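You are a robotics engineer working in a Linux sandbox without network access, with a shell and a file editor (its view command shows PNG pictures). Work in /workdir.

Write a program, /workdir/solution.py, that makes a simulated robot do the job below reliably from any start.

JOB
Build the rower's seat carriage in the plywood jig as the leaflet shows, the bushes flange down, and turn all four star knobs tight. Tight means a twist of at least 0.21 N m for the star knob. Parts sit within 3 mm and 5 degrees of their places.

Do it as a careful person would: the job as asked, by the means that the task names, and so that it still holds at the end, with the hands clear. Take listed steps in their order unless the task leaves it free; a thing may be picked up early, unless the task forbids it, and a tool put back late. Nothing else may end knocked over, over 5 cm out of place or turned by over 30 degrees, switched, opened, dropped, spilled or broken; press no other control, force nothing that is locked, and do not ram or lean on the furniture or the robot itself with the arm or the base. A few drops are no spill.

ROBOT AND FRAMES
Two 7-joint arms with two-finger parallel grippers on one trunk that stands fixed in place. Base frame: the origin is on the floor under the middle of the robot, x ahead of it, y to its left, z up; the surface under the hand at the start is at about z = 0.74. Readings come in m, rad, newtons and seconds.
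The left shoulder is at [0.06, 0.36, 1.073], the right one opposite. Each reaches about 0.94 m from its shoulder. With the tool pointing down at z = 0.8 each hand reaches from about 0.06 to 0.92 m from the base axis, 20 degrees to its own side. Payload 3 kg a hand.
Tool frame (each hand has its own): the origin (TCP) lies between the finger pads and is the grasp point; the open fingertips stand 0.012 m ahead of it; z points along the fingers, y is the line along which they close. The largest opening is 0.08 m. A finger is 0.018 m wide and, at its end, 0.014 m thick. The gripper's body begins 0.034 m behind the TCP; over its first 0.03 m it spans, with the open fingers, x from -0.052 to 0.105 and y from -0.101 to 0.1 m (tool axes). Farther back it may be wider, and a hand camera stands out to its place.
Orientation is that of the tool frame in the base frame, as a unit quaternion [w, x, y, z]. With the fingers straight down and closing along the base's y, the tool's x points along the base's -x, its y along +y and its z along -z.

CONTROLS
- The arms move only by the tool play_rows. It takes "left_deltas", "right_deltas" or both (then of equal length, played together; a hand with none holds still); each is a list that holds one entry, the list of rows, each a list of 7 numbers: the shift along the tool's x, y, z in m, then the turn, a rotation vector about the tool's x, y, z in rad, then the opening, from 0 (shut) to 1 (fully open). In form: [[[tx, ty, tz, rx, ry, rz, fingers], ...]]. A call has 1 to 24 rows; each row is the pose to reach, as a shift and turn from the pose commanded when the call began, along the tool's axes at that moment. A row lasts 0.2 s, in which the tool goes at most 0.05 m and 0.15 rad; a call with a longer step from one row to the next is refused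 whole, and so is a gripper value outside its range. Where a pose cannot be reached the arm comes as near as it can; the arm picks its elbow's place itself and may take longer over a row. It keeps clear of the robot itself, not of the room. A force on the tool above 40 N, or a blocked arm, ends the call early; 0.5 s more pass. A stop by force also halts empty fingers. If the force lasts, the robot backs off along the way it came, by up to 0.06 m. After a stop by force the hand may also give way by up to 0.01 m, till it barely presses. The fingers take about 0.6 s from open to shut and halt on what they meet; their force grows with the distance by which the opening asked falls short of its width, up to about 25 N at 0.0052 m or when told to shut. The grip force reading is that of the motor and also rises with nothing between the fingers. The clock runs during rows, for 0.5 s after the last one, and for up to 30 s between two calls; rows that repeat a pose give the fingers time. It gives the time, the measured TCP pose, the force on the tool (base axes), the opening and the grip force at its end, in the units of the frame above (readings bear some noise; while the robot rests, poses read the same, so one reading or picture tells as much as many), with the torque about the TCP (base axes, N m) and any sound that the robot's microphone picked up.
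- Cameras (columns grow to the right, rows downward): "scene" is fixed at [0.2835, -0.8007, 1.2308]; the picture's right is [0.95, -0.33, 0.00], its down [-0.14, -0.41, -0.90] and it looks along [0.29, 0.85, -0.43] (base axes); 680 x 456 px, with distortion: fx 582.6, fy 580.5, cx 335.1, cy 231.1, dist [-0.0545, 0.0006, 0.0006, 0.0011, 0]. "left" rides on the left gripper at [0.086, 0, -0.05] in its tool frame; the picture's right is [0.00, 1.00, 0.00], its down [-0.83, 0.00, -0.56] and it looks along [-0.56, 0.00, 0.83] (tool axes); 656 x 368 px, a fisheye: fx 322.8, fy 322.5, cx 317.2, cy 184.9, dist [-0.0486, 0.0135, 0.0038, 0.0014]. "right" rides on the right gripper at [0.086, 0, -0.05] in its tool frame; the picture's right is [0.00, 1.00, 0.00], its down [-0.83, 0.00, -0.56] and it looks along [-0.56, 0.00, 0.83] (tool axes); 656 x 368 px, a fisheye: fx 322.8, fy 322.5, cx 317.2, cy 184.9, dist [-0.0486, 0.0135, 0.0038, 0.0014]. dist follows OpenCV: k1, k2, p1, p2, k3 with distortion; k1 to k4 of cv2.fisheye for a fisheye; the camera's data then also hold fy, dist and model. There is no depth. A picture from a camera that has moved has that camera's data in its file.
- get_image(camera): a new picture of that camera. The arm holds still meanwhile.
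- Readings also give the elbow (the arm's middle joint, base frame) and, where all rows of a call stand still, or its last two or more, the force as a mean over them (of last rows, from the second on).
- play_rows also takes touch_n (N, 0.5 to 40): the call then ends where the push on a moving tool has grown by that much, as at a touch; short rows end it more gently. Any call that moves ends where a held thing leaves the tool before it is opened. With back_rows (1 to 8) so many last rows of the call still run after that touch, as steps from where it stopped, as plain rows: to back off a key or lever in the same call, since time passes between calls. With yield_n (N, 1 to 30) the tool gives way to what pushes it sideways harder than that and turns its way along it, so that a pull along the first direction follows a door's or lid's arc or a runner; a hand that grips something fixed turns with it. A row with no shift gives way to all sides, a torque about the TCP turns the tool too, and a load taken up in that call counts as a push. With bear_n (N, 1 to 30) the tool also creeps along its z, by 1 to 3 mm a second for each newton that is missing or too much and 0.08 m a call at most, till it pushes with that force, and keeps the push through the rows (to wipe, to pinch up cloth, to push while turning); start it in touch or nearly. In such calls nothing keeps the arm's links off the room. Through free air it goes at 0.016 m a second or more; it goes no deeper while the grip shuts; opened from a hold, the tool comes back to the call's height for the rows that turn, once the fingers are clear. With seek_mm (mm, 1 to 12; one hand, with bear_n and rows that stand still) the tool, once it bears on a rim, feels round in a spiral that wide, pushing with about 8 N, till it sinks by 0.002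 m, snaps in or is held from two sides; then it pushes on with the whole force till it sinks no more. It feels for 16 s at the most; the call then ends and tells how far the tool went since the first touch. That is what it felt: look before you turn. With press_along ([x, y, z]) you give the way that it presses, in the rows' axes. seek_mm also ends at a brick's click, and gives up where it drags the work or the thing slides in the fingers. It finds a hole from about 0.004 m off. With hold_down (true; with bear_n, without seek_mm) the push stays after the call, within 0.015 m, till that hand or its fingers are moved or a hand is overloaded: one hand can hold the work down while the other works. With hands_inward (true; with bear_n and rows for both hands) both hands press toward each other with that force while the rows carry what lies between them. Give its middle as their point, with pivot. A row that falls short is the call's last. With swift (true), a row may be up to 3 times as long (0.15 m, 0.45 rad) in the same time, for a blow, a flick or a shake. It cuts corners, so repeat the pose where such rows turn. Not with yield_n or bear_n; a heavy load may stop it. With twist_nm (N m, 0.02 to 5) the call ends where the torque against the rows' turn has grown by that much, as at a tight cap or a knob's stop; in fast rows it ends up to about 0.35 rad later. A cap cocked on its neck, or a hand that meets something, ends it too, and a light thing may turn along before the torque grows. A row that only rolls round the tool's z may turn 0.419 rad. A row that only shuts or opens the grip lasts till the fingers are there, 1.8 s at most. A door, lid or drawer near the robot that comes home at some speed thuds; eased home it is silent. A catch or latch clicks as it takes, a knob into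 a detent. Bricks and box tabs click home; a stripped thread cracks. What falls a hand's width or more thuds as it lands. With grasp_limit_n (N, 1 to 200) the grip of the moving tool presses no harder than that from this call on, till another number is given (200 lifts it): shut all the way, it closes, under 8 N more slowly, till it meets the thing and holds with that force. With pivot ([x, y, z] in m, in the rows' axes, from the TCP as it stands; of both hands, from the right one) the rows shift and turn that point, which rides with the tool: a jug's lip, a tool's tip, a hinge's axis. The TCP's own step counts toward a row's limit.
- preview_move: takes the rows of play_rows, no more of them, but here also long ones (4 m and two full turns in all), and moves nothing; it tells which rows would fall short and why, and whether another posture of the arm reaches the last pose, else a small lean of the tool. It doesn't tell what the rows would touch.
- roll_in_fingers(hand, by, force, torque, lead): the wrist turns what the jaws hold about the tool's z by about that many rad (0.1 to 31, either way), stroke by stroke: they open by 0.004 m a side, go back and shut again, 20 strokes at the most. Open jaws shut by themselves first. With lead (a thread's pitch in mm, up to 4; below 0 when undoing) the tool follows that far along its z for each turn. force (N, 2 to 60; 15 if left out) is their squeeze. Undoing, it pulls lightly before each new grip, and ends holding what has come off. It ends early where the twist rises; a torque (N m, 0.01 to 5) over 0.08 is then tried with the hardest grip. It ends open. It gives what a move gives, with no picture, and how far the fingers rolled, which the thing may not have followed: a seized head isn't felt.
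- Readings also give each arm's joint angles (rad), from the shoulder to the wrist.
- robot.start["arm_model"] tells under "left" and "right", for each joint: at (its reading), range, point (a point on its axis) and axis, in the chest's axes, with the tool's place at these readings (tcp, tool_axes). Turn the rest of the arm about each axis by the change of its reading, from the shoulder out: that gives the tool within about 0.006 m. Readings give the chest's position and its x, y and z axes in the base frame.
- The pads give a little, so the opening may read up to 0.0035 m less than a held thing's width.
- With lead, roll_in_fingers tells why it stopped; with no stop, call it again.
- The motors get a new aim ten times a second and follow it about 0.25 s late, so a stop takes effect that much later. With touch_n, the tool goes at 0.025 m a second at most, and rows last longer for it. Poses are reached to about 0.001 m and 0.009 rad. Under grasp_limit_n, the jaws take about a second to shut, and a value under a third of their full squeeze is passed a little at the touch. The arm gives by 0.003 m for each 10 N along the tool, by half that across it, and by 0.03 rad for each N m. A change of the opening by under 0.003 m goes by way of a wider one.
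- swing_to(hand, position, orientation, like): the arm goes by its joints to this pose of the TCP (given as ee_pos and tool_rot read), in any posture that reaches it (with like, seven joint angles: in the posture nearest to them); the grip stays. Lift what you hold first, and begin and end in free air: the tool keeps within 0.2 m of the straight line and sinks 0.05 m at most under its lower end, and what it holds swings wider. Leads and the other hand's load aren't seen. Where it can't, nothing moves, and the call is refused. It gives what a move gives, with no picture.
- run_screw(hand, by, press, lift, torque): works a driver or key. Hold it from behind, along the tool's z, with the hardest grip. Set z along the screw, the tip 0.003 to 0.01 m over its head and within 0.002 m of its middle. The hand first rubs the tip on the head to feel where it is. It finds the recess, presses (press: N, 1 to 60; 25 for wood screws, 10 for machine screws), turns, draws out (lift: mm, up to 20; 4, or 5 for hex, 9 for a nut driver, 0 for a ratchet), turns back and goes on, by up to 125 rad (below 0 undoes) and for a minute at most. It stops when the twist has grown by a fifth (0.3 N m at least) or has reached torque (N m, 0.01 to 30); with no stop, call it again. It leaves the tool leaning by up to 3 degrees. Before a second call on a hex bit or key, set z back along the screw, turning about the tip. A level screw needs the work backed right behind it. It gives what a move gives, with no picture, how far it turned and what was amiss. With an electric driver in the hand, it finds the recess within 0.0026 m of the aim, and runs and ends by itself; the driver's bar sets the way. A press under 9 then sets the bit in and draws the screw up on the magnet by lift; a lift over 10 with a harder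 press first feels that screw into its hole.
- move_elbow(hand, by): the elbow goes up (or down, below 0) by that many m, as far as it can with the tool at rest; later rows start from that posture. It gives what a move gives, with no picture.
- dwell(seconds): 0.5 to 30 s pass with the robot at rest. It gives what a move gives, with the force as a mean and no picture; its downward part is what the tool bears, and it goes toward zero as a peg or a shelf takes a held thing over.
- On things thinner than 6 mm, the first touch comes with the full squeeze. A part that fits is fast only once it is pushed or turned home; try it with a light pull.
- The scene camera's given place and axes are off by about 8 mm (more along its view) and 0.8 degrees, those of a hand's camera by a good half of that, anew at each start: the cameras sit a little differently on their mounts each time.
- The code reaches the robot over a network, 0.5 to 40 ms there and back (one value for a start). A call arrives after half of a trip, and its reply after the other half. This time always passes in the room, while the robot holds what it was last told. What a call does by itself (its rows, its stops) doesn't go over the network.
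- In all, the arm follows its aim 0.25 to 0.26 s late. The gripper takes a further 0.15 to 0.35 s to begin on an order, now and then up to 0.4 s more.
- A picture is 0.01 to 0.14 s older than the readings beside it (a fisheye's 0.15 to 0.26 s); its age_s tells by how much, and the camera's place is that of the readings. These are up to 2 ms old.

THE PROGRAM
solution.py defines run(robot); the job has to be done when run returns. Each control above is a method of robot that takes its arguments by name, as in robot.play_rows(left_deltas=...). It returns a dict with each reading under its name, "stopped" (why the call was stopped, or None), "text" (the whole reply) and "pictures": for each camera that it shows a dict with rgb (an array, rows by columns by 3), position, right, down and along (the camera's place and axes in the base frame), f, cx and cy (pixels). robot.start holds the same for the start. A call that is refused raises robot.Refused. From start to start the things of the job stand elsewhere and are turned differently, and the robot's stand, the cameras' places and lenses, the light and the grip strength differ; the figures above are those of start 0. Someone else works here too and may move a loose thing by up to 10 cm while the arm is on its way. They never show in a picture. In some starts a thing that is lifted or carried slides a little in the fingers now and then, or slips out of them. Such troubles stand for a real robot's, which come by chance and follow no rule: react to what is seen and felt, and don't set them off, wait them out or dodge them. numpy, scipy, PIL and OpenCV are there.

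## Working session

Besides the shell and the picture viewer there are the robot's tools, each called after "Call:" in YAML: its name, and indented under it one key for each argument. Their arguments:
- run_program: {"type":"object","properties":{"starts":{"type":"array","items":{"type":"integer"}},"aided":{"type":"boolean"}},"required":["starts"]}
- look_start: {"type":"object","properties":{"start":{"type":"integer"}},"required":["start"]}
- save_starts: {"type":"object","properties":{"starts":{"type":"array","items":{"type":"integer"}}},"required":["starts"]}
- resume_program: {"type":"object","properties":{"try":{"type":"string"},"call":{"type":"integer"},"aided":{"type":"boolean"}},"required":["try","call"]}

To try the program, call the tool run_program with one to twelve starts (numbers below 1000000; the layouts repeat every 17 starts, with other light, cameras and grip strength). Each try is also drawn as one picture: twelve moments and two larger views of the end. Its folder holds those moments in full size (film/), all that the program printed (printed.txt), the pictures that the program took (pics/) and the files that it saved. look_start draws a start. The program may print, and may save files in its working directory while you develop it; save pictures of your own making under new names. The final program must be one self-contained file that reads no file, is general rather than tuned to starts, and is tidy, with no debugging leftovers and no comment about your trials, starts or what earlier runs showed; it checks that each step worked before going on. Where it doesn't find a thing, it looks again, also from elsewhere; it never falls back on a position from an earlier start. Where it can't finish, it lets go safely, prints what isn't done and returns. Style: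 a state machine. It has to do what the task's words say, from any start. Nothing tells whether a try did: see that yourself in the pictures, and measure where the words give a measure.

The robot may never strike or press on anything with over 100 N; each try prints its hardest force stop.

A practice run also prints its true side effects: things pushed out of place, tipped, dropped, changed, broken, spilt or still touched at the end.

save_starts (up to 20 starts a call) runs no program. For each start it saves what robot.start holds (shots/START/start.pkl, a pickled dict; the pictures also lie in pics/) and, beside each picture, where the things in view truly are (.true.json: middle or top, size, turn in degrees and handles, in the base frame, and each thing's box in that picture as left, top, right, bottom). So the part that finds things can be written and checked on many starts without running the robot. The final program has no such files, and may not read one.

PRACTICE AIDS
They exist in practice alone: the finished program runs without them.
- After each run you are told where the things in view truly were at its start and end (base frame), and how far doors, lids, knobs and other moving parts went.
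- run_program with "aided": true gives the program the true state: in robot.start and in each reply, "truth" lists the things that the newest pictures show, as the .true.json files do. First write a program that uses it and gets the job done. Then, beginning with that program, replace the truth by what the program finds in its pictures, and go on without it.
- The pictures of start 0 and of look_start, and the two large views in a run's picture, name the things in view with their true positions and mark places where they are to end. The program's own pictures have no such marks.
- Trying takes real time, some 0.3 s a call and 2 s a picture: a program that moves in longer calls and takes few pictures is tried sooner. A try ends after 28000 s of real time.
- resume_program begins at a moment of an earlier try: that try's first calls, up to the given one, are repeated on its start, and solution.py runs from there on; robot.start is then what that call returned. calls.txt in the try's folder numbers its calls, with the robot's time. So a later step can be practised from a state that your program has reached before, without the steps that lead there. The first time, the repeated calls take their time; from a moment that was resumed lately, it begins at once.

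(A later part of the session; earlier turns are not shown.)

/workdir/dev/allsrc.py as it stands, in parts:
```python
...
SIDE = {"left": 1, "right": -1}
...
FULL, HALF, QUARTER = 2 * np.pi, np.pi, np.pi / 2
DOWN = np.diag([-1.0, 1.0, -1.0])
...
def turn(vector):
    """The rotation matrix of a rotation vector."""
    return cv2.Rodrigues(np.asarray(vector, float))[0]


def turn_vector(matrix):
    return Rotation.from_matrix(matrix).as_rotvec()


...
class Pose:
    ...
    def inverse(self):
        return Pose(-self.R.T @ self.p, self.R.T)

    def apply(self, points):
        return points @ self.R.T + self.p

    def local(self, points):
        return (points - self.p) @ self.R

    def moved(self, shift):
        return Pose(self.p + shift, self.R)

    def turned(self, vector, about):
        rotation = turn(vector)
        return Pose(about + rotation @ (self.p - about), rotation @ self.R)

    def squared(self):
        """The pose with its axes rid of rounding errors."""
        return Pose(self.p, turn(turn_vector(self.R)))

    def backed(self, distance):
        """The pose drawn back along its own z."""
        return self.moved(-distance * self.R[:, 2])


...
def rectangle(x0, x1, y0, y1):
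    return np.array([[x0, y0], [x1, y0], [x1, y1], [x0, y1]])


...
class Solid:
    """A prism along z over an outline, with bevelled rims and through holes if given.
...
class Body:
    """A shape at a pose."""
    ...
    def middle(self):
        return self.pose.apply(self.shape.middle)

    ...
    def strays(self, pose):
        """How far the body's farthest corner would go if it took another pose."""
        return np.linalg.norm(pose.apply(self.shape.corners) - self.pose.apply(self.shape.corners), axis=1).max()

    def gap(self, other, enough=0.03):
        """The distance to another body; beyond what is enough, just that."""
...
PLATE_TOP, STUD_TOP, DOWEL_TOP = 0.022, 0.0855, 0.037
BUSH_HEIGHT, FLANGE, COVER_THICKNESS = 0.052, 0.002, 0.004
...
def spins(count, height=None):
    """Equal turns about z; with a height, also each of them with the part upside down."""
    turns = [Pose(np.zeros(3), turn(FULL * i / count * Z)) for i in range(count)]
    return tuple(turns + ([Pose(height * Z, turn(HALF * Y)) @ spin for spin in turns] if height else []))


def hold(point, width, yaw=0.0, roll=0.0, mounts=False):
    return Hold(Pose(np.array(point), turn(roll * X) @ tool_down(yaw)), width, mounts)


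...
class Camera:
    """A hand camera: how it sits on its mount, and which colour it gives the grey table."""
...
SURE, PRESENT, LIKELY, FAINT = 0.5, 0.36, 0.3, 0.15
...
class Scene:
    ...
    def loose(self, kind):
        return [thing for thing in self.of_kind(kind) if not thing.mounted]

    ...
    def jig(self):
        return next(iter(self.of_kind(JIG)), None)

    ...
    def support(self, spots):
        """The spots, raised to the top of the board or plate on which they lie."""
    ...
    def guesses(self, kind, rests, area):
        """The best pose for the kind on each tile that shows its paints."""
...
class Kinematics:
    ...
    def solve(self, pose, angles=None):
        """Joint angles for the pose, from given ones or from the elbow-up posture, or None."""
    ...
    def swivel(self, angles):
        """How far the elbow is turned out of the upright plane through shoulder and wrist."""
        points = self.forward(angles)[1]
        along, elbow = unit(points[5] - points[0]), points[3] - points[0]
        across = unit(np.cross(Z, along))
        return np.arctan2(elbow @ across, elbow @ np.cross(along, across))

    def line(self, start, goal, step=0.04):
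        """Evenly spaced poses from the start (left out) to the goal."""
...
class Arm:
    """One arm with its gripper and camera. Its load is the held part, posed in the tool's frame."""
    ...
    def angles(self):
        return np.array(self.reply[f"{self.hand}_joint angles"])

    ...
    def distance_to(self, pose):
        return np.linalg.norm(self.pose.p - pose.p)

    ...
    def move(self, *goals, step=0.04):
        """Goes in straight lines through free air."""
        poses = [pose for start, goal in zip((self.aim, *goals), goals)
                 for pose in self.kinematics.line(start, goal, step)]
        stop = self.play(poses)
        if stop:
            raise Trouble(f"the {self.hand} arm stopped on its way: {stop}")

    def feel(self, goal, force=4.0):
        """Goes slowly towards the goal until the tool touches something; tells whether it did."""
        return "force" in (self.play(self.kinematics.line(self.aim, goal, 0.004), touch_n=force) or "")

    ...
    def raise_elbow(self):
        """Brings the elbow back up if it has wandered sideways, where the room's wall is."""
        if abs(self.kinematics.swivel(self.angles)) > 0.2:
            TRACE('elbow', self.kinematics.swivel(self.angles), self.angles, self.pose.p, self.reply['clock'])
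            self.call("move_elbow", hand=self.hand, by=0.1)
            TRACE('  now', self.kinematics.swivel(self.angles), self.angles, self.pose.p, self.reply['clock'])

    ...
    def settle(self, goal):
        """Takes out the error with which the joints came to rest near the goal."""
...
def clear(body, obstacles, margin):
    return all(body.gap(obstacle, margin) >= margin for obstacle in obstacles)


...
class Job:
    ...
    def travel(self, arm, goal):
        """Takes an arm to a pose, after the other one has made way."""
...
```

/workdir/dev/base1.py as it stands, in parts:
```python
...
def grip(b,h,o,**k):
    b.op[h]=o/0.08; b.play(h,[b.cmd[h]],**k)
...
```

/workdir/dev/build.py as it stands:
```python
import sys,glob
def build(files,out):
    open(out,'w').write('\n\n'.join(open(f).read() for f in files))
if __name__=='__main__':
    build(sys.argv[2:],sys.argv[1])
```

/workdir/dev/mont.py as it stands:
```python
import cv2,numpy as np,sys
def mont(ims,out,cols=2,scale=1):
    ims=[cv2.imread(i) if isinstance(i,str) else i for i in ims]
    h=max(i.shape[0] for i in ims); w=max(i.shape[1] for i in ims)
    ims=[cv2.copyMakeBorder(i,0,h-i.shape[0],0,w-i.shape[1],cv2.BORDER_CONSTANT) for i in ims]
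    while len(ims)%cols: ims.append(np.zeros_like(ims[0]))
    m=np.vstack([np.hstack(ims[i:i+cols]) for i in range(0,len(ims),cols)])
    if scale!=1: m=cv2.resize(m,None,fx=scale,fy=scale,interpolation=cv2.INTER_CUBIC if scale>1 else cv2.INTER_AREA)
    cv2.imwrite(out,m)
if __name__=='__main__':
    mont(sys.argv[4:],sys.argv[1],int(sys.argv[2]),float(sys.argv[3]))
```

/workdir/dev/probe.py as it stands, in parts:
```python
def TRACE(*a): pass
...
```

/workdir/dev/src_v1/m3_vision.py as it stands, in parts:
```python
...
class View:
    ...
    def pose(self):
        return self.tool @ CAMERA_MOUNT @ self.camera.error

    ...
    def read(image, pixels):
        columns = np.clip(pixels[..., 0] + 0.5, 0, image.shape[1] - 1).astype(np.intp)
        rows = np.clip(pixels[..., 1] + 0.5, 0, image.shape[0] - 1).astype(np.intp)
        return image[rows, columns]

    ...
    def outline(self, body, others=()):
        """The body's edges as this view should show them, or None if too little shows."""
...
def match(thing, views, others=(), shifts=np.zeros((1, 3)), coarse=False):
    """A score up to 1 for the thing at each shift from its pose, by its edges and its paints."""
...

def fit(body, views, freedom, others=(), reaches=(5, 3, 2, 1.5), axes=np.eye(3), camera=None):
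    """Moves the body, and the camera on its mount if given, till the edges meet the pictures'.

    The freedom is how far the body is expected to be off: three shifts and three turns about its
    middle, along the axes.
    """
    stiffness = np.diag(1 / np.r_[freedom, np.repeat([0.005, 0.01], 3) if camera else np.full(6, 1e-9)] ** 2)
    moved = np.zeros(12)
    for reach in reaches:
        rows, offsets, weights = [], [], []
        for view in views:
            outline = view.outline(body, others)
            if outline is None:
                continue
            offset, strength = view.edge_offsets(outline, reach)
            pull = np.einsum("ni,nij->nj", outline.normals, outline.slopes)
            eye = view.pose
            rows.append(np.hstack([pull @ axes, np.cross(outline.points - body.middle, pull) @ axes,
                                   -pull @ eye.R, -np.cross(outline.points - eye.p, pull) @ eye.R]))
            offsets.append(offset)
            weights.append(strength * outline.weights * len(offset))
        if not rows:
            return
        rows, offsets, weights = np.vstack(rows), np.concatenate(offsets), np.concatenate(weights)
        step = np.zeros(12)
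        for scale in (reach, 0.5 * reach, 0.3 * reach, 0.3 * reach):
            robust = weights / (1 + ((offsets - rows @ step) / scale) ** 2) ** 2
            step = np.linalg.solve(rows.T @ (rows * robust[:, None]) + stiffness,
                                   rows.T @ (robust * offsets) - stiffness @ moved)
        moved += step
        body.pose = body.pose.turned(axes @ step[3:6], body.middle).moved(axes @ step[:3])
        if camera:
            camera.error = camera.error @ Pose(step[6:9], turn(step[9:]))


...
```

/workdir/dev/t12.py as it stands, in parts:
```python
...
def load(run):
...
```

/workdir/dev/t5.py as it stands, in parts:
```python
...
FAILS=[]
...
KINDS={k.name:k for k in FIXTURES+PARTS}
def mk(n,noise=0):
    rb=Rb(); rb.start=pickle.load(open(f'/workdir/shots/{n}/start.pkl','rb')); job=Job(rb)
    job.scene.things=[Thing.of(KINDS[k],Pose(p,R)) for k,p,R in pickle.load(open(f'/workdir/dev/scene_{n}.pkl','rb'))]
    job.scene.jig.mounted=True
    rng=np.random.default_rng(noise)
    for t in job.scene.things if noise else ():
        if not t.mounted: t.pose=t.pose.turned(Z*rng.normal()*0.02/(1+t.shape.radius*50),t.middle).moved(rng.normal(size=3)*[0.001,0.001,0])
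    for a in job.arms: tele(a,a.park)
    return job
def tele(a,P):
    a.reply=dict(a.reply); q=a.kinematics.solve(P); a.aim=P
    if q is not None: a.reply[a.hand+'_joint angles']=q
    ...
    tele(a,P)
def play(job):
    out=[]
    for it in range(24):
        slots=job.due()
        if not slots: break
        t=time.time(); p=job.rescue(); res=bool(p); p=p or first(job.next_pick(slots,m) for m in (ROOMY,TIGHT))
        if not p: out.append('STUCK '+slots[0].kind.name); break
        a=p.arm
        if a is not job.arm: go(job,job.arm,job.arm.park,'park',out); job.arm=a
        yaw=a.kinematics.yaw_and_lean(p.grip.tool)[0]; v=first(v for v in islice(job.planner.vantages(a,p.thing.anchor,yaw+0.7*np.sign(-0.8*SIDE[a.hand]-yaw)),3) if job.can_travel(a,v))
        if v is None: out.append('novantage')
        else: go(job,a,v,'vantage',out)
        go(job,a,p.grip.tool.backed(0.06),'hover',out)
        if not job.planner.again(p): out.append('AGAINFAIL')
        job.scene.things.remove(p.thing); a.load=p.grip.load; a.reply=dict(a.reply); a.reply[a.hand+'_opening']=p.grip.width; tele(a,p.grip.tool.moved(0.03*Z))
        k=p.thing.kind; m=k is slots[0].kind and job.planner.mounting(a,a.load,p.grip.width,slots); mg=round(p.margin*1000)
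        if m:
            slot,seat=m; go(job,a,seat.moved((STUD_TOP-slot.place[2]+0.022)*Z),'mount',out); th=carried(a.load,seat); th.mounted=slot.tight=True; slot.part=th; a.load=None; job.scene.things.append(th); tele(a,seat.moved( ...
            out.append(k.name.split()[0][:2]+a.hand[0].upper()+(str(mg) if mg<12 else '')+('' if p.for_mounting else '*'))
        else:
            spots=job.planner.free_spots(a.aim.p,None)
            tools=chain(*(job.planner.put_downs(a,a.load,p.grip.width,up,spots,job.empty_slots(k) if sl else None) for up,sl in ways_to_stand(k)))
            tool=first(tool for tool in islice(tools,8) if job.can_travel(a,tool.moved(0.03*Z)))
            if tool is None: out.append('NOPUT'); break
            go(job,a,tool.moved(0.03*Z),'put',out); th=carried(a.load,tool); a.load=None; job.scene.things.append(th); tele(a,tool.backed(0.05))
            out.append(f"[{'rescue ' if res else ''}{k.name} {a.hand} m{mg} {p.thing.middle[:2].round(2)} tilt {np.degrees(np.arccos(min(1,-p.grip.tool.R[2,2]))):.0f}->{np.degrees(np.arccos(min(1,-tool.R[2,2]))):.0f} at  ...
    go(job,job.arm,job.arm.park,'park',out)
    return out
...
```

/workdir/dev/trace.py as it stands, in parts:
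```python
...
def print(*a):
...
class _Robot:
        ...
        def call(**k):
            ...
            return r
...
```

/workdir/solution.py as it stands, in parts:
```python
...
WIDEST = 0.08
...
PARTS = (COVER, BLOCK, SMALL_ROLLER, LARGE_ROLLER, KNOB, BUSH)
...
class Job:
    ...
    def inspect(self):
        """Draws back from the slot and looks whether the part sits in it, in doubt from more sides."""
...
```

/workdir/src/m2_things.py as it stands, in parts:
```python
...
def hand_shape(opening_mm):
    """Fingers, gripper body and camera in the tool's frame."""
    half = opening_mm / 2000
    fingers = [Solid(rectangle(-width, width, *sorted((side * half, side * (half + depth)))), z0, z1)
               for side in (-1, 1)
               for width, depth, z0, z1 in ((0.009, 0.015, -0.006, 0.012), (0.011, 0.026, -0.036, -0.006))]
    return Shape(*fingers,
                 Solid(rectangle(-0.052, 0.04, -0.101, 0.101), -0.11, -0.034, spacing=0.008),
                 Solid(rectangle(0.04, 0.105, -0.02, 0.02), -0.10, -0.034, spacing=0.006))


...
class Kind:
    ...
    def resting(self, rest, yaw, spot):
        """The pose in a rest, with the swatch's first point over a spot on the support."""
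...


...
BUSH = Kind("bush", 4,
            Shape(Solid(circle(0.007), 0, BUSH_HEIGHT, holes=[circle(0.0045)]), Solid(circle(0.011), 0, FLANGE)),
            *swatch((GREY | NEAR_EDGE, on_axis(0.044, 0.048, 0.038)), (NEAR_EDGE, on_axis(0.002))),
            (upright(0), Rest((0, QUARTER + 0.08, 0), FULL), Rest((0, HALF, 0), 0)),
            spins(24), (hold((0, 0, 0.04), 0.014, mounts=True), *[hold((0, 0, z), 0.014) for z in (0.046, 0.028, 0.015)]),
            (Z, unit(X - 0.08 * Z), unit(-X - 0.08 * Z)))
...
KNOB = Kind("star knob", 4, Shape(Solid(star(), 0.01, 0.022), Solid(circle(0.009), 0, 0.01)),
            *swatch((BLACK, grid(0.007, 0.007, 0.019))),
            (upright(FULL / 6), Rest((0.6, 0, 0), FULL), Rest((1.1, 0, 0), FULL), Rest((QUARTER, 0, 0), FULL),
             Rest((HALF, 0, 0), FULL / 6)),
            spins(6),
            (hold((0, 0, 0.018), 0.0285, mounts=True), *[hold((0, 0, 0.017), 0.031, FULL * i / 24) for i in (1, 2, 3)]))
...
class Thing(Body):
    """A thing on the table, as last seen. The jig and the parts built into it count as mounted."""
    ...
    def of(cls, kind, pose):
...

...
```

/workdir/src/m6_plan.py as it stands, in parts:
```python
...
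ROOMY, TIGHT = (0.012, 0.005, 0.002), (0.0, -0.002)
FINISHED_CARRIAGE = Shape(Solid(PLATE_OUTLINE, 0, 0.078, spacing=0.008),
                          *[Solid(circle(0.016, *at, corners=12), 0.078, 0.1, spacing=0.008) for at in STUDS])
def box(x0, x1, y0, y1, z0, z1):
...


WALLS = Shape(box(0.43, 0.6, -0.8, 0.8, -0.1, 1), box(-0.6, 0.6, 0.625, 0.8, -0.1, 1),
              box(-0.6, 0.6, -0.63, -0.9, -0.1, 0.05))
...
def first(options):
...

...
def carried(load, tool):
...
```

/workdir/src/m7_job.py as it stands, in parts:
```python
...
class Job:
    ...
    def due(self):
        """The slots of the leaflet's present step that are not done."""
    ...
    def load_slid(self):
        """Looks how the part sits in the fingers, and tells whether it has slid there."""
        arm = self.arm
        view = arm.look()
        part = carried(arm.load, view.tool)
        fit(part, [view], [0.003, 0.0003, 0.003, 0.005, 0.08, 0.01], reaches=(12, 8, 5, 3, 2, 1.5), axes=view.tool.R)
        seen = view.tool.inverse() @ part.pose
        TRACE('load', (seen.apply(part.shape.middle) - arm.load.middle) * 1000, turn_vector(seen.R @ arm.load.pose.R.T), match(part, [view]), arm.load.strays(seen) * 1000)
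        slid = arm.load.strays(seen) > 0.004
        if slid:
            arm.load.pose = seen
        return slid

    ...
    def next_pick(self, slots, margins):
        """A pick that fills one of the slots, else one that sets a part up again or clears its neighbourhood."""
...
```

```bash
cd /workdir; cp -r src dev/src_v2; python3 - <<'E'
import re
def sub(f,a,b):
    s=open(f).read(); assert s.count(a)==1,(f,a,s.count(a)); open(f,'w').write(s.replace(a,b))
sub('src/m2_things.py','''                 Solid(rectangle(-0.052, 0.04, -0.101, 0.101), -0.11, -0.034, spacing=0.008),
                 Solid(rectangle(0.04, 0.105, -0.02, 0.02), -0.10, -0.034, spacing=0.006))''',
'''                 Solid(rectangle(-0.02, 0.02, -0.101, 0.101), -0.05, -0.034, spacing=0.008),
                 Solid(rectangle(-0.033, 0.033, -0.101, 0.101), -0.11, -0.05, spacing=0.008),
                 Solid(rectangle(-0.052, 0.105, -0.023, 0.023), -0.10, -0.044, spacing=0.006))''')
sub('src/m6_plan.py','box(-0.6, 0.6, 0.625, 0.8, -0.1, 1)','box(-1.2, 0.6, 0.625, 0.8, -0.1, 1)')
sub('src/m7_job.py','''        part = carried(arm.load, view.tool)
        fit(part, [view], [0.003, 0.0003, 0.003, 0.005, 0.08, 0.01], reaches=(12, 8, 5, 3, 2, 1.5), axes=view.tool.R)
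        seen = view.tool.inverse() @ part.pose
        TRACE('load', (seen.apply(part.shape.middle) - arm.load.middle) * 1000, turn_vector(seen.R @ arm.load.pose.R.T), match(part, [view]), arm.load.strays(seen) * 1000)
        slid = arm.load.strays(seen) > 0.004
''','''        guesses = []
        for drop in np.arange(0, 0.021, 0.004):
            guess = carried(arm.load, view.tool.moved(-drop * Z))
            fit(guess, [view], [1e-5, 1e-4, 0.004, 1e-5, 1e-5, 1e-5], reaches=(8, 5, 3, 2, 1.5))
            guess.score = match(guess, [view])[0] - 5 * drop
            guesses.append(guess)
        part = max(guesses, key=lambda guess: guess.score)
        seen = view.tool.inverse() @ part.pose
        TRACE('load', view.tool.R @ (seen.apply(part.shape.middle) - arm.load.middle) * 1000, part.score)
        slid = part.score > FAINT and arm.load.strays(seen) > 0.0025
''')
sub('src/m7_job.py','[1e-5, 1e-4, 0.004, 1e-5, 1e-5, 1e-5]','[1e-5, 1e-5, 0.004, 1e-5, 1e-5, 1e-5]')
sub('src/m3_vision.py','reaches=(5, 3, 2, 1.5), axes=np.eye(3), camera=None','reaches=(5, 3, 2, 1.5), camera=None')
sub('src/m3_vision.py','''three shifts and three turns about its
    middle, along the axes.''','''three shifts, and three turns about
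    its middle.''')
sub('src/m3_vision.py','[pull @ axes, np.cross(outline.points - body.middle, pull) @ axes,','[pull, np.cross(outline.points - body.middle, pull),')
sub('src/m3_vision.py','turned(axes @ step[3:6], body.middle).moved(axes @ step[:3])','turned(step[3:6], body.middle).moved(step[:3])')
E
cat > dev/t13.py <<'E'
from t12 import *
# random drops inside the jig: can they be picked?
def trial(kind,seed,n=2):
    rng=np.random.default_rng(seed); job=mk(n); sc=job.scene; jig=sc.jig
    order=[s for s in job.slots]; idx=[i for i,s in enumerate(order) if s.kind is kind]; upto=idx[rng.integers(len(idx))]
    for s in order[:upto]:
        sc.things.remove(sc.loose(s.kind)[0]); th=Thing.of(s.kind,jig.pose@Pose(s.place)); th.mounted=True; s.part=th; s.tight=True; sc.things.append(th)
    for t in sc.loose(kind): sc.things.remove(t)
    for t in sc.loose(KNOB):
        if Body(FINISHED_CARRIAGE,jig.pose).gap(t,0.1)<0.1: sc.things.remove(t)
    for _ in range(2000):
        rest=kind.rests[rng.integers(1,len(kind.rests)) if kind is not BUSH else 1]; spot=sc.support((jig.pose.p+[rng.uniform(-.12,.12),rng.uniform(-.16,.16),0])[None])[0]
        th=Thing.of(kind,kind.resting(rest,rng.uniform(0,FULL),spot))
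        if abs(sc.support(th.middle[None]*[1,1,0]+[0,0,0.74])[0,2]-spot[2])<1e-4 and all(th.gap(o)>-0.0005 for o in sc.things) and jig.gap(th)<0.02: break
    sc.things.append(th); t=time.time()
    p=first(job.next_pick(job.due(),m) for m in (ROOMY,TIGHT))
    return job,th,p,time.time()-t
if __name__=='__main__':
    kind=KINDS[sys.argv[1]]
    for seed in range(int(sys.argv[2]),int(sys.argv[3])):
        job,th,p,t=trial(kind,seed)
        print(seed,job.scene.jig.pose.local(th.middle).round(3),th.pose.R[:,2].round(2),f'{t:.0f}s','NONE' if not p else f'{p.thing is th} m{p.margin} w{p.grip.width} tilt{np.degrees(np.arccos(min(1,-p.grip.tool.R[2,2]))):.0f}',flush=True)
E
cd dev; python3 t12.py | head -5; (python3 t13.py bush 0 24 > o1.txt &  python3 t13.py 'small roller' 0 24 > o2.txt; wait); cat o1.txt o2.txt
```

```text
[0.041  0.0045 0.0327] [0.0169 0.0503 0.0283] [-0.4635  0.882  -0.0854]
     (np.float64(0.5), 'jig', np.float64(7.5), 10, array([-0.5,  0.9,  0.2]), array([ 0.007, -0.   ,  0.038]), [False, True, False], [True, True], np.float64(3.9))
     (np.float64(0.5), 'jig', np.float64(7.5), 10, array([ 0.5, -0.9, -0.2]), array([-0.007,  0.   ,  0.038]), [False, False, True], [False, True], np.float64(3.9))
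     (np.float64(-0.5), 'jig', np.float64(8.0), 10, array([-0.5,  0.9,  0.2]), array([ 0.008, -0.   ,  0.044]), [False, True, False], [True, True], np.float64(4.0))
     (np.float64(-0.5), 'jig', np.float64(8.0), 10, array([ 0.5, -0.9, -0.2]), array([-0.008,  0.   ,  0.044]), [False, False, True], [False, True], np.float64(4.0))
0 [0.054 0.059 0.031] [-0.75 -0.66 -0.08] 1s True m0.002 w0.014 tilt10
1 [-0.054 -0.009  0.031] [ 0.47 -0.88 -0.08] 4s True m0.0 w0.014 tilt10
2 [-0.063  0.091  0.021] [ 0.84  0.54 -0.08] 6s NONE
3 [-0.048  0.105  0.021] [-0.87 -0.49 -0.08] 7s NONE
4 [ 0.02  -0.023  0.031] [ 0.32 -0.94 -0.08] 4s True m0.0 w0.014 tilt10
5 [ 0.078 -0.013  0.021] [-0.22  0.97 -0.08] 6s NONE
6 [-0.029  0.028  0.031] [ 0.72  0.69 -0.08] 6s True m0.0 w0.014 tilt10
7 [-0.066  0.119  0.021] [ 1.    0.03 -0.08] 2s True m0.002 w0.014 tilt3
8 [-0.049 -0.071  0.031] [ 0.99  0.1  -0.08] 5s False m0.012 w0.044 tilt0
9 [-0.054  0.051  0.031] [ 0.17 -0.98 -0.08] 5s True m0.0 w0.014 tilt20
10 [-0.081  0.091  0.021] [ 0.59  0.8  -0.08] 5s NONE
11 [-0.018  0.029  0.031] [ 0.98  0.18 -0.08] 4s True m0.0 w0.014 tilt12
12 [-0.041 -0.032  0.031] [-0.95  0.29 -0.08] 4s True m0.0 w0.014 tilt27
13 [-0.067  0.091  0.021] [ 0.87  0.49 -0.08] 5s NONE
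14 [-0.045  0.079  0.031] [ 0.64 -0.77 -0.08] 1s True m0.005 w0.014 tilt18
15 [-0.055 -0.011  0.031] [ 0.99 -0.15 -0.08] 4s True m0.0 w0.014 tilt10
16 [ 0.003 -0.043  0.031] [ 0.64  0.76 -0.08] 4s True m-0.002 w0.014 tilt5
17 [-0.002  0.034  0.031] [ 1.    0.04 -0.08] 4s True m-0.002 w0.014 tilt5
18 [ 0.006 -0.02   0.031] [ 0.72  0.69 -0.08] 6s NONE
19 [-0.006 -0.051  0.031] [ 0.86 -0.5  -0.08] 5s NONE
20 [ 0.032 -0.028  0.031] [-0.29  0.95 -0.08] 5s True m-0.002 w0.014 tilt5
21 [-0.084 -0.096  0.021] [ 0.96 -0.28 -0.08] 1s True m0.005 w0.014 tilt10
22 [ 0.026 -0.02   0.031] [ 0.16  0.98 -0.08] 5s True m0.0 w0.014 tilt10
23 [ 0.003 -0.075  0.031] [-0.76  0.64 -0.08] 6s NONE
0 [0.028 0.159 0.023] [ 0.95 -0.32  0.  ] 0s True m0.002 w0.028 tilt23
1 [-0.022  0.016  0.036] [0.99 0.17 0.  ] 1s NONE
2 [-0.049  0.1    0.026] [0.84 0.55 0.  ] 1s NONE
3 [-0.063  0.097  0.026] [-0.87 -0.49  0.  ] 1s True m-0.002 w0.028 tilt30
4 [-0.078  0.119  0.026] [-0.96 -0.27  0.  ] 0s True m0.005 w0.028 tilt23
5 [-0.026 -0.002  0.036] [-0.44 -0.9   0.  ] 1s NONE
6 [-0.017  0.04   0.036] [0.72 0.69 0.  ] 1s NONE
7 [-0.049  0.119  0.026] [1.   0.03 0.  ] 0s True m0.005 w0.028 tilt30
8 [-0.03  -0.126  0.026] [-0.99  0.13  0.  ] 0s True m0.002 w0.028 tilt52
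9 [0.079 0.155 0.023] [ 0.22 -0.98  0.  ] 0s True m0.005 w0.028 tilt23
10 [-0.071  0.105  0.026] [0.59 0.81 0.  ] 1s NONE
11 [-0.001  0.032  0.036] [0.98 0.18 0.  ] 1s NONE
12 [-0.022 -0.089  0.036] [ 0.27 -0.96  0.  ] 1s NONE
13 [-0.052  0.1    0.026] [0.87 0.49 0.  ] 1s NONE
14 [-0.049 -0.012  0.036] [ 0.78 -0.63  0.  ] 1s True m-0.002 w0.028 tilt52
15 [-0.038 -0.014  0.036] [ 0.99 -0.15  0.  ] 1s True m0.0 w0.028 tilt30
16 [ 0.014 -0.03   0.036] [0.64 0.77 0.  ] 1s NONE
17 [0.016 0.035 0.036] [1.   0.04 0.  ] 1s NONE
18 [ 0.018 -0.008  0.036] [0.72 0.7  0.  ] 1s NONE
19 [-0.016 -0.018  0.036] [-0.61 -0.79  0.  ] 1s NONE
20 [-0.029 -0.077  0.036] [-0.75 -0.67  0.  ] 194s True m0.005 w0.028 tilt23
21 [-0.07   0.114  0.026] [-0.32 -0.95  0.  ] 1s True m-0.002 w0.028 tilt30
22 [-0.018 -0.127  0.026] [-0.68  0.73  0.  ] 1s NONE
23 [0.019 0.006 0.036] [ 0.33 -0.94  0.  ] 1s NONE
```

```bash
cd /workdir; cat > dev/ed.py <<'E'
def sub(f,a,b):
    f='/workdir/src/'+[n for n in __import__('os').listdir('/workdir/src') if n.startswith(f)][0]
    s=open(f).read(); assert s.count(a)==1,(f,a,s.count(a)); open(f,'w').write(s.replace(a,b))
E
cd dev; python3 - <<'E'
from ed import sub
sub('m2','''                spins(24, 0.0488), (hold((0, 0, 0.037), 2 * radius, mounts=True),))''',
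'''                spins(24, 0.0488),
                (hold((0, 0, 0.037), 2 * radius, mounts=True), *[hold((0, 0, z), 2 * radius) for z in (0.045, 0.0244)],
                 hold((radius - 0.008, 0, 0.0244), 0.0488, roll=-QUARTER)),
                (Z, X))''')
sub('m2','''            spins(24), (hold((0, 0, 0.04), 0.014, mounts=True), *[hold((0, 0, z), 0.014) for z in (0.046, 0.028, 0.015)]),
''','''            spins(24),
            (hold((0, 0, 0.04), 0.014, mounts=True), *[hold((0, 0, z), 0.014) for z in (0.048, 0.031, 0.022, 0.014)],
             hold((0.007, 0, 0.026), BUSH_HEIGHT, roll=-QUARTER)),
''')
E
(python3 t13.py bush 0 24 > o1.txt &  python3 t13.py 'small roller' 0 20 > o2.txt; wait); cat o1.txt o2.txt
```

```text
0 [0.054 0.059 0.031] [-0.75 -0.66 -0.08] 1s True m0.005 w0.052 tilt9
1 [-0.054 -0.009  0.031] [ 0.47 -0.88 -0.08] 7s True m0.0 w0.014 tilt3
2 [-0.063  0.091  0.021] [ 0.84  0.54 -0.08] 2s True m0.005 w0.052 tilt16
3 [-0.048  0.105  0.021] [-0.87 -0.49 -0.08] 1s True m0.005 w0.052 tilt9
4 [ 0.02  -0.023  0.031] [ 0.32 -0.94 -0.08] 7s True m0.0 w0.014 tilt25
5 [ 0.078 -0.013  0.021] [-0.22  0.97 -0.08] 6s True m0.0 w0.052 tilt9
6 [-0.029  0.028  0.031] [ 0.72  0.69 -0.08] 8s True m0.0 w0.052 tilt53
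7 [-0.066  0.119  0.021] [ 1.    0.03 -0.08] 1s True m0.005 w0.052 tilt16
8 [-0.049 -0.071  0.031] [ 0.99  0.1  -0.08] 7s False m0.012 w0.044 tilt0
9 [-0.054  0.051  0.031] [ 0.17 -0.98 -0.08] 6s True m0.0 w0.052 tilt30
10 [-0.081  0.091  0.021] [ 0.59  0.8  -0.08] 1s True m0.005 w0.052 tilt16
11 [-0.018  0.029  0.031] [ 0.98  0.18 -0.08] 7s True m0.0 w0.052 tilt5
12 [-0.041 -0.032  0.031] [-0.95  0.29 -0.08] 7s True m0.0 w0.052 tilt53
13 [-0.067  0.091  0.021] [ 0.87  0.49 -0.08] 1s True m0.005 w0.052 tilt16
14 [-0.045  0.079  0.031] [ 0.64 -0.77 -0.08] 1s True m0.005 w0.014 tilt18
15 [-0.055 -0.011  0.031] [ 0.99 -0.15 -0.08] 7s True m0.0 w0.052 tilt5
16 [ 0.003 -0.043  0.031] [ 0.64  0.76 -0.08] 2s True m0.002 w0.052 tilt5
17 [-0.002  0.034  0.031] [ 1.    0.04 -0.08] 6s True m-0.002 w0.014 tilt5
18 [ 0.006 -0.02   0.031] [ 0.72  0.69 -0.08] 6s True m-0.002 w0.014 tilt20
19 [-0.006 -0.051  0.031] [ 0.86 -0.5  -0.08] 9s NONE
20 [ 0.032 -0.028  0.031] [-0.29  0.95 -0.08] 7s True m-0.002 w0.014 tilt5
21 [-0.084 -0.096  0.021] [ 0.96 -0.28 -0.08] 1s True m0.005 w0.052 tilt5
22 [ 0.026 -0.02   0.031] [ 0.16  0.98 -0.08] 7s True m0.0 w0.014 tilt10
23 [ 0.003 -0.075  0.031] [-0.76  0.64 -0.08] 7s True m-0.002 w0.052 tilt30
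0 [0.028 0.159 0.023] [ 0.95 -0.32  0.  ] 1s True m0.005 w0.028 tilt15
1 [-0.022  0.016  0.036] [0.99 0.17 0.  ] 5s True m0.005 w0.0488 tilt0
2 [-0.049  0.1    0.026] [0.84 0.55 0.  ] 4s True m0.005 w0.0488 tilt15
3 [-0.063  0.097  0.026] [-0.87 -0.49  0.  ] 3s True m0.012 w0.0488 tilt15
4 [-0.078  0.119  0.026] [-0.96 -0.27  0.  ] 1s True m0.005 w0.028 tilt15
5 [-0.026 -0.002  0.036] [-0.44 -0.9   0.  ] 6s True m0.005 w0.028 tilt8
6 [-0.017  0.04   0.036] [0.72 0.69 0.  ] 19s True m0.0 w0.028 tilt0
7 [-0.049  0.119  0.026] [1.   0.03 0.  ] 0s True m0.005 w0.028 tilt15
8 [-0.03  -0.126  0.026] [-0.99  0.13  0.  ] 1s True m0.002 w0.028 tilt45
9 [0.079 0.155 0.023] [ 0.22 -0.98  0.  ] 0s True m0.005 w0.028 tilt15
10 [-0.071  0.105  0.026] [0.59 0.81 0.  ] 3s True m0.012 w0.0488 tilt22
11 [-0.001  0.032  0.036] [0.98 0.18 0.  ] 6s True m0.002 w0.0488 tilt8
12 [-0.022 -0.089  0.036] [ 0.27 -0.96  0.  ] 15s True m0.0 w0.028 tilt45
13 [-0.052  0.1    0.026] [0.87 0.49 0.  ] 2s True m0.012 w0.0488 tilt15
14 [-0.049 -0.012  0.036] [ 0.78 -0.63  0.  ] 16s True m0.0 w0.028 tilt45
15 [-0.038 -0.014  0.036] [ 0.99 -0.15  0.  ] 1s True m0.002 w0.028 tilt23
16 [ 0.014 -0.03   0.036] [0.64 0.77 0.  ] 6s True m0.002 w0.0488 tilt0
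17 [0.016 0.035 0.036] [1.   0.04 0.  ] 17s True m0.0 w0.028 tilt0
18 [ 0.018 -0.008  0.036] [0.72 0.7  0.  ] 18s True m0.0 w0.028 tilt8
19 [-0.016 -0.018  0.036] [-0.61 -0.79  0.  ] 32s True m-0.002 w0.028 tilt53
```

```bash
cd /workdir/dev; python3 - <<'E'
from ed import sub
sub('m2','''             (Z, Y, -Y))''','''             (Z, Y, -Y, X, -X))''')
sub('m2','''for i in (1, 2, 3)]))''','''for i in (1, 2, 3)]),
            (Z, X, -X))''')
sub('m6','''        if abs((frame @ hold.tool).R[2, 1]) > 0.25:''','''        if abs((frame @ hold.tool).R[2, 1]) > (0.7 if kind.large else 0.25):''')
sub('m6','The grips with level jaws that','The grips with fairly level jaws that')
sub('m5','np.array([0.085] * 5 + [0.075, 0.06, 0.055, 0.06])','np.array([0.1] + [0.085] * 4 + [0.075, 0.06, 0.055, 0.06])')
sub('m5','''        self.camera = Camera()
        self.aim''','''        self.ready = Pose(np.array([0.6, 0.33 * SIDE[hand], 0.98]), DOWN)
        self.camera = Camera()
        self.aim''')
sub('m5','''    def raise_elbow(self):
        """Brings the elbow back up if it has wandered sideways, where the room's wall is."""
        if abs(self.kinematics.swivel(self.angles)) > 0.2:''','''    def raise_elbow(self, swivel=0.2):
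        """Brings the elbow back up if it has wandered sideways, where the room's wall is."""
        if abs(self.kinematics.swivel(self.angles)) > swivel:''')
sub('m5','''            self.aim = self.pose if stop or self.distance_to(goals[-1]) > 0.008 else goals[-1].squared()
''','''            if stop:
                self.aim = Pose(self.pose.p, goals[-1].R) if "row's line" in stop else self.pose
            else:
                self.aim = goals[-1] if self.distance_to(goals[-1]) < 0.008 else self.pose
            self.aim = self.aim.squared()
''')
sub('m5','''    def settle(self, goal):
        """Takes out the error with which the joints came to rest near the goal."""
        for _ in range(3):
            self.rest()
            error = self.pose.inverse() @ goal
            if np.linalg.norm(error.p) < 0.0005 and np.linalg.norm(turn_vector(error.R)) < 0.006:
                break
            self.aim = goal @ Pose(-0.8 * error.p, turn(-0.8 * turn_vector(error.R)))
            self.move(goal)
''','''    def settle(self, goal, tolerance=0.0005):
        """Takes out the error with which the joints came to rest near the goal."""
        for _ in range(3):
            self.rest()
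            error = self.pose.inverse() @ goal
            askew = np.linalg.norm(turn_vector(error.R)) > 0.006
            if np.linalg.norm(error.p) < tolerance and not askew:
                break
            self.aim = goal @ Pose(-0.8 * error.p, turn(-0.8 * askew * turn_vector(error.R)))
            self.move(goal)
''')
sub('m7','''        route = self.planner.route(arm, goal)
        try:
            if route is None:
''','''        route = self.planner.route(arm, goal)
        try:
            if route is None and goal is not arm.ready:
                TRACE('staging', arm.hand, goal.p)
                self.travel(arm, arm.ready)
                arm.raise_elbow(0.05)
                route = self.planner.route(arm, goal)
            if route is None:
''')
sub('m7','''        arm.move(tool.backed(0.05))
        touched = arm.feel(tool)
        if arm.distance_to(tool) > 0.004:
''','''        arm.settle(tool.backed(0.06), 0.0015)
        touched = arm.feel(tool)
        if touched and arm.distance_to(tool) > 0.004:
''')
sub('m7','''        self.travel(arm, self.seat.moved((STUD_TOP - self.slot.place[2] + 0.022) * Z))
''','''        above = self.seat.moved((STUD_TOP - self.slot.place[2] + 0.022) * Z)
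        self.travel(arm, above)
        arm.settle(above, 0.002)
''')
E
grep -n "rest()" ../src/m*.py; python3 - <<'E'
import pickle,glob
C=pickle.load(open('/workdir/runs/013_start33/calls.pkl','rb'))
print({c['stopped'] for c in C if c.get('stopped') and 'line' in c['stopped']}.pop())
E
```

```text
../src/m5_arm.py:191:            self.rest()
../src/m5_arm.py:208:        self.rest()
stopped in row 13 (left hand): the force on the tool changed by as much as was asked; the commanded pose now lies on the row's line, as far along as the tool got
```

```bash
cd /workdir/dev; python3 - <<'E'
from ed import sub
sub('m7','''        arm.settle(tool.backed(0.06), 0.0015)
''','''        arm.move(tool.backed(0.05))
        arm.settle(tool.backed(0.05), 0.0015)
''')
s=open('t5.py').read()
a=s.index('def tele'); b=s.index('def play(job)')
s=s[:a]+'''def setq(a,q):
    a.reply=dict(a.reply); a.reply[a.hand+'_joint angles']=q
def tele(a,P,fresh=False):
    k=a.kinematics; q=None if fresh else a.angles
    for p in [P] if fresh else k.line(a.aim,P):
        n=k.solve(p,q); q=q if n is None else n
    a.aim=P; setq(a,q)
def _move(a,*goals,step=0.04):
    for g in goals: tele(a,g)
def _raise(a,swivel=0.2):
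    k=a.kinematics
    if abs(k.swivel(a.angles))>swivel:
        c=k.solve(a.aim)
        if c is not None:
            q=k.solve(a.aim,(a.angles+c)/2)
            if q is not None and a.angles[3]>1.1: setq(a,q)
Arm.move=_move; Arm.raise_elbow=_raise
import util
OUT=[]
util.TRACE=lambda *a: OUT.append('stage') if a[0]=='staging' else None
def go(job,a,P,tag,out):
    try: job.travel(a,P)
    except Trouble: out.append(f'NOROUTE:{tag}'); FAILS.append((a.hand,a.aim,P,list(job.scene.things),a.load,a.angles)); job.planner.failures.clear(); tele(a,P,True)
    out+=[o+':'+tag for o in OUT]; OUT.clear()
def survey(job,out):
    n=[]; Arm.look=lambda a: n.append(a.hand); job.scene.follow_jig=lambda v: 1/0
    try: job.survey()
    except ZeroDivisionError: pass
    except Trouble as t: out.append(f'SURVEY {t}')
    out.append(f"views{n.count('left')}+{n.count('right')}"); out+=OUT; OUT.clear()
'''+s[b:]
s=s.replace("for a in job.arms: tele(a,a.park)","for a in job.arms: tele(a,a.park,True)")
s=s.replace("def play(job):\n    out=[]\n","def play(job):\n    out=[]; survey(job,out)\n").replace("    go(job,job.arm,job.arm.park,'park',out)\n    return","    survey(job,out); go(job,job.arm,job.arm.park,'park',out)\n    return")
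open('t5.py','w').write(s)
E
ls scene_*; (timeout 560 python3 t5.py 14 16 7 6 0 1 2 3 > o1.txt 2>&1 & timeout 560 python3 t5.py 5 4 8 9 10 11 12 13 > o2.txt 2>&1; wait); cat o1.txt o2.txt | cut -c1-900
```

```text
scene_0.pkl
scene_1.pkl
scene_10.pkl
scene_11.pkl
scene_12.pkl
scene_13.pkl
scene_15.pkl
scene_16.pkl
scene_2.pkl
scene_3.pkl
scene_4.pkl
scene_5.pkl
scene_6.pkl
scene_7.pkl
scene_8.pkl
scene_9.pkl
Traceback (most recent call last):
  File "/workdir/dev/t5.py", line 75, in <module>
    t=time.time(); out=play(mk(*map(int,n.split(':')))); print(n,f'{time.time()-t:.0f}s',' '.join(out),flush=True)
                            ~~^^^^^^^^^^^^^^^^^^^^^^^^
  File "/workdir/dev/t5.py", line 8, in mk
    job.scene.things=[Thing.of(KINDS[k],Pose(p,R)) for k,p,R in pickle.load(open(f'/workdir/dev/scene_{n}.pkl','rb'))]
                                                                            ~~~~^^^^^^^^^^^^^^^^^^^^^^^^^^^^^^^^^^^^
FileNotFoundError: [Errno 2] No such file or directory: '/workdir/dev/scene_14.pkl'
5 16s views9+9 [rescue star knob left m2 [0.66 0.25] tilt 3->45 at [0.42 0.24] up 1.0 1s] buL buL buL [bush left m5 [0.71 0.24] tilt 3->3 at [ 0.7  -0.12] up -0.1 3s] [bush right m2 [ 0.7  -0.12] tilt 12->82 at [ 0.46 -0.24] up 1.0 1s] buR laR laL smL smR seL coR stL5 stL stL stL views9+9
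4 9s views9+9 [rescue star knob left m12 [0.77 0.16] tilt 0->0 at [ 0.42 -0.2 ] up 1.0 1s] buL buL buL buL laL laR smR smR seL coR stL stL stR stL views9+9
8 12s views9+9 [rescue star knob right m12 [ 0.82 -0.06] tilt 7->8 at [0.5  0.04] up 1.0 1s] buL buL buL buL* laR laL smR smR seL coR stL stL stL [star knob left m12 [0.91 0.5 ] tilt 30->30 at [ 0.5 -0. ] up 1.0 1s] stR views9+9
9 13s views9+9 [rescue star knob left m5 [0.57 0.21] tilt 0->0 at [0.42 0.04] up 1.0 3s] buL buL buL buL laR laR smR smR seL coR stL stL stL stL views9+9
10 10s views9+9 buL buL buL buL laR laR smR smR seL coR stL5 stL stL stL* views9+9
11 9s views9+9 [rescue star knob right m12 [ 0.49 -0.04] tilt 0->0 at [ 0.42 -0.04] up 1.0 1s] buL buL buL buL laR laR smR smR seL coR stR stL stL stL5 views9+9
12 13s views9+9 [rescue star knob left m5 [0.73 0.16] tilt 7->8 at [0.42 0.04] up 1.0 3s] buL buL buL buL laR laR smR smR seL [cover plate right m12 [ 0.76 -0.26] tilt 3->8 at [ 0.58 -0.16] up 1.0 1s] coR stR5 stL stL5 stL views9+9
13 9s views9+9 buL buL buL buL laL laR smR smR seL coR stL stL5 stL stL views9+9
```

```bash
cd /workdir/dev; (timeout 560 python3 t5.py 16 7 6 0 16:1 16:2 7:1 > o1.txt 2>&1 & timeout 560 python3 t5.py 1 2 3 15 6:1 5:1 5:2 7:2 > o2.txt 2>&1; wait); cat o1.txt o2.txt | sed 's/\[\([a-z ]*\) m\([-0-9]*\) \[[^]]*\] tilt \([0-9>-]*\) at \[[^]]*\] up \([-0-9.]*\) \([0-9]*s\)\]/[\1 m\2 \3 \4 \5]/g' | cut -c1-700
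```

```text
16 15s views9+9 buL buL [bush left m12 15->15 1.0 2s] buR [bush left m12 2->3 -0.1 1s] [bush right m5 12->82 1.0 1s] buR laR laL* smR smR seL coR* stR stL stL stL views9+9
7 14s views9+9 [rescue star knob right m12 8->8 1.0 1s] [rescue star knob left m12 22->23 1.0 1s] buL buL buL [bush left m12 12->82 1.0 1s] buR laR laR smR smR seR coR stR stR stL [star knob left m5 38->38 1.0 2s] stR views9+9
6 15s views9+9 [rescue star knob right m5 0->0 1.0 3s] [rescue star knob right m12 8->8 1.0 2s] buL buR buL buL laR laR smR smR seL coR* stR5 stR stL stL views9+9
0 10s views9+9 buL buL buL buL laR laR smR smR seL coR stL5 stL stL [star knob left m12 15->15 1.0 1s] stR views9+9
16:1 17s views9+9 buL buL [bush left m12 15->15 1.0 2s] buR [bush left m12 2->3 -0.1 2s] [bush right m2 12->82 1.0 1s] buR laR laL* smR smR seL coR* stR stL stL stL views9+9
16:2 16s views9+9 buL buL [bush left m12 15->15 1.0 2s] buR NOROUTE:hover stage:hover [bush left m2 13->82 1.0 4s] buL laR laL* smR smR seL coR* stR stL stL stL views9+9
7:1 13s views9+9 [rescue star knob right m12 0->0 1.0 1s] [rescue star knob left m12 22->23 1.0 1s] buL buL buL [bush left m12 12->82 1.0 1s] buR laR laR smR smR seR coR stR stR stL [star knob left m5 38->38 1.0 2s] stR views9+9
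1 9s views9+9 buL buL buL buL laL laR smR smL seL coR stL stL5 stL stL views9+9
2 12s views9+9 [rescue star knob right m12 7->8 1.0 2s] buL buL buL buL laR laR smR smR seL [cover plate right m12 12->15 1.0 1s] coR stL5 stL5 stL stL views9+9
3 12s views9+9 buL buL buL buL* laR laR smR smR seR* [cover plate right m12 7->15 1.0 1s] coR stL stL stL5 stL views9+9
15 10s views9+9 buL buL buL buL laR laR smR smR seL5 coR stL5 stL stL [star knob left m12 23->23 1.0 1s] stR views9+9
6:1 14s views9+9 [rescue star knob right m5 0->0 1.0 3s] [rescue star knob right m12 8->8 1.0 2s] buL buR buL buL laR laR smR smR seL coR* stR5 stR stL stL views9+9
5:1 20s views9+9 [rescue star knob left m2 3->45 1.0 1s] buL buL buL [bush left m5 3->3 -0.1 3s] [bush right m2 12->82 1.0 8s] buR laR laL smL smR seL coR stL5 stL stL stL views9+9
5:2 13s views9+9 [rescue star knob left m2 3->45 1.0 1s] buL buL buL [bush left m5 3->3 -0.1 3s] [bush right m2 12->82 1.0 1s] buR laR laL smL smR seL coR stL5 stL stL stL views9+9
7:2 12s views9+9 [rescue star knob right m12 8->8 1.0 1s] [rescue star knob left m12 22->23 1.0 1s] buL buL buL [bush left m12 12->82 1.0 1s] buR laR laR smR smR seR coR stR stR stL [star knob left m5 38->38 1.0 2s] stR views9+9
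```

```bash
cd /workdir; cat > dev/drop.py <<'E'
MOST_STEPS, MOST_TROUBLES = 400, 30
_DROPS={}
_move=Arm.move
def _move2(self,*goals,step=0.04):
    stack=[f.function for f in inspect.stack(0)[1:4]]
    if 'rng' not in _STATE:
        rng=_STATE['rng']=np.random.default_rng(int(abs(sum(self.robot.start['left_joint angles']))*1e4+self.robot.start['pictures']['left']['f']*100))
        for i in rng.choice(6,3,replace=False,p=[.25,.17,.12,.1,.24,.12]): _DROPS[PARTS[i]]=rng.integers(PARTS[i].count)
        TRACE('drops',{k.name:int(v) for k,v in _DROPS.items()})
    if self.load and stack[:2]==['travel','carry'] and self.load.kind in _DROPS:
        k=self.load.kind; _DROPS[k]-=1
        if _DROPS[k]<0:
            del _DROPS[k]
            poses=[pose for start,goal in zip((self.aim,*goals),goals) for pose in self.kinematics.line(start,goal,step)]
            n=int(_STATE['rng'].integers(len(poses)//4,len(poses)))
            skip=max(0,n-18)
            if skip: self.play(poses[:skip])
            poses=poses[skip:n+3]; n-=skip
            steps=[self.aim.inverse()@g for g in poses]
            rows=[np.r_[s.p,turn_vector(s.R),0 if i<n-1 else min(1,(self.load_width+0.006)/WIDEST)].tolist() for i,s in enumerate(steps)]
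            self.call('play_rows',**{f'{self.hand}_deltas':[rows]}); self.aim=poses[-1].squared()
            TRACE('DROP',k.name,poses[n].p)
            self.play([self.aim]*5)
    _move(self,*goals,step=step)
Arm.move=_move2
E
python3 dev/build.py solution.py src/m*.py dev/trace.py dev/drop.py; python3 -c "import solution"
```

```text
(no output)
```

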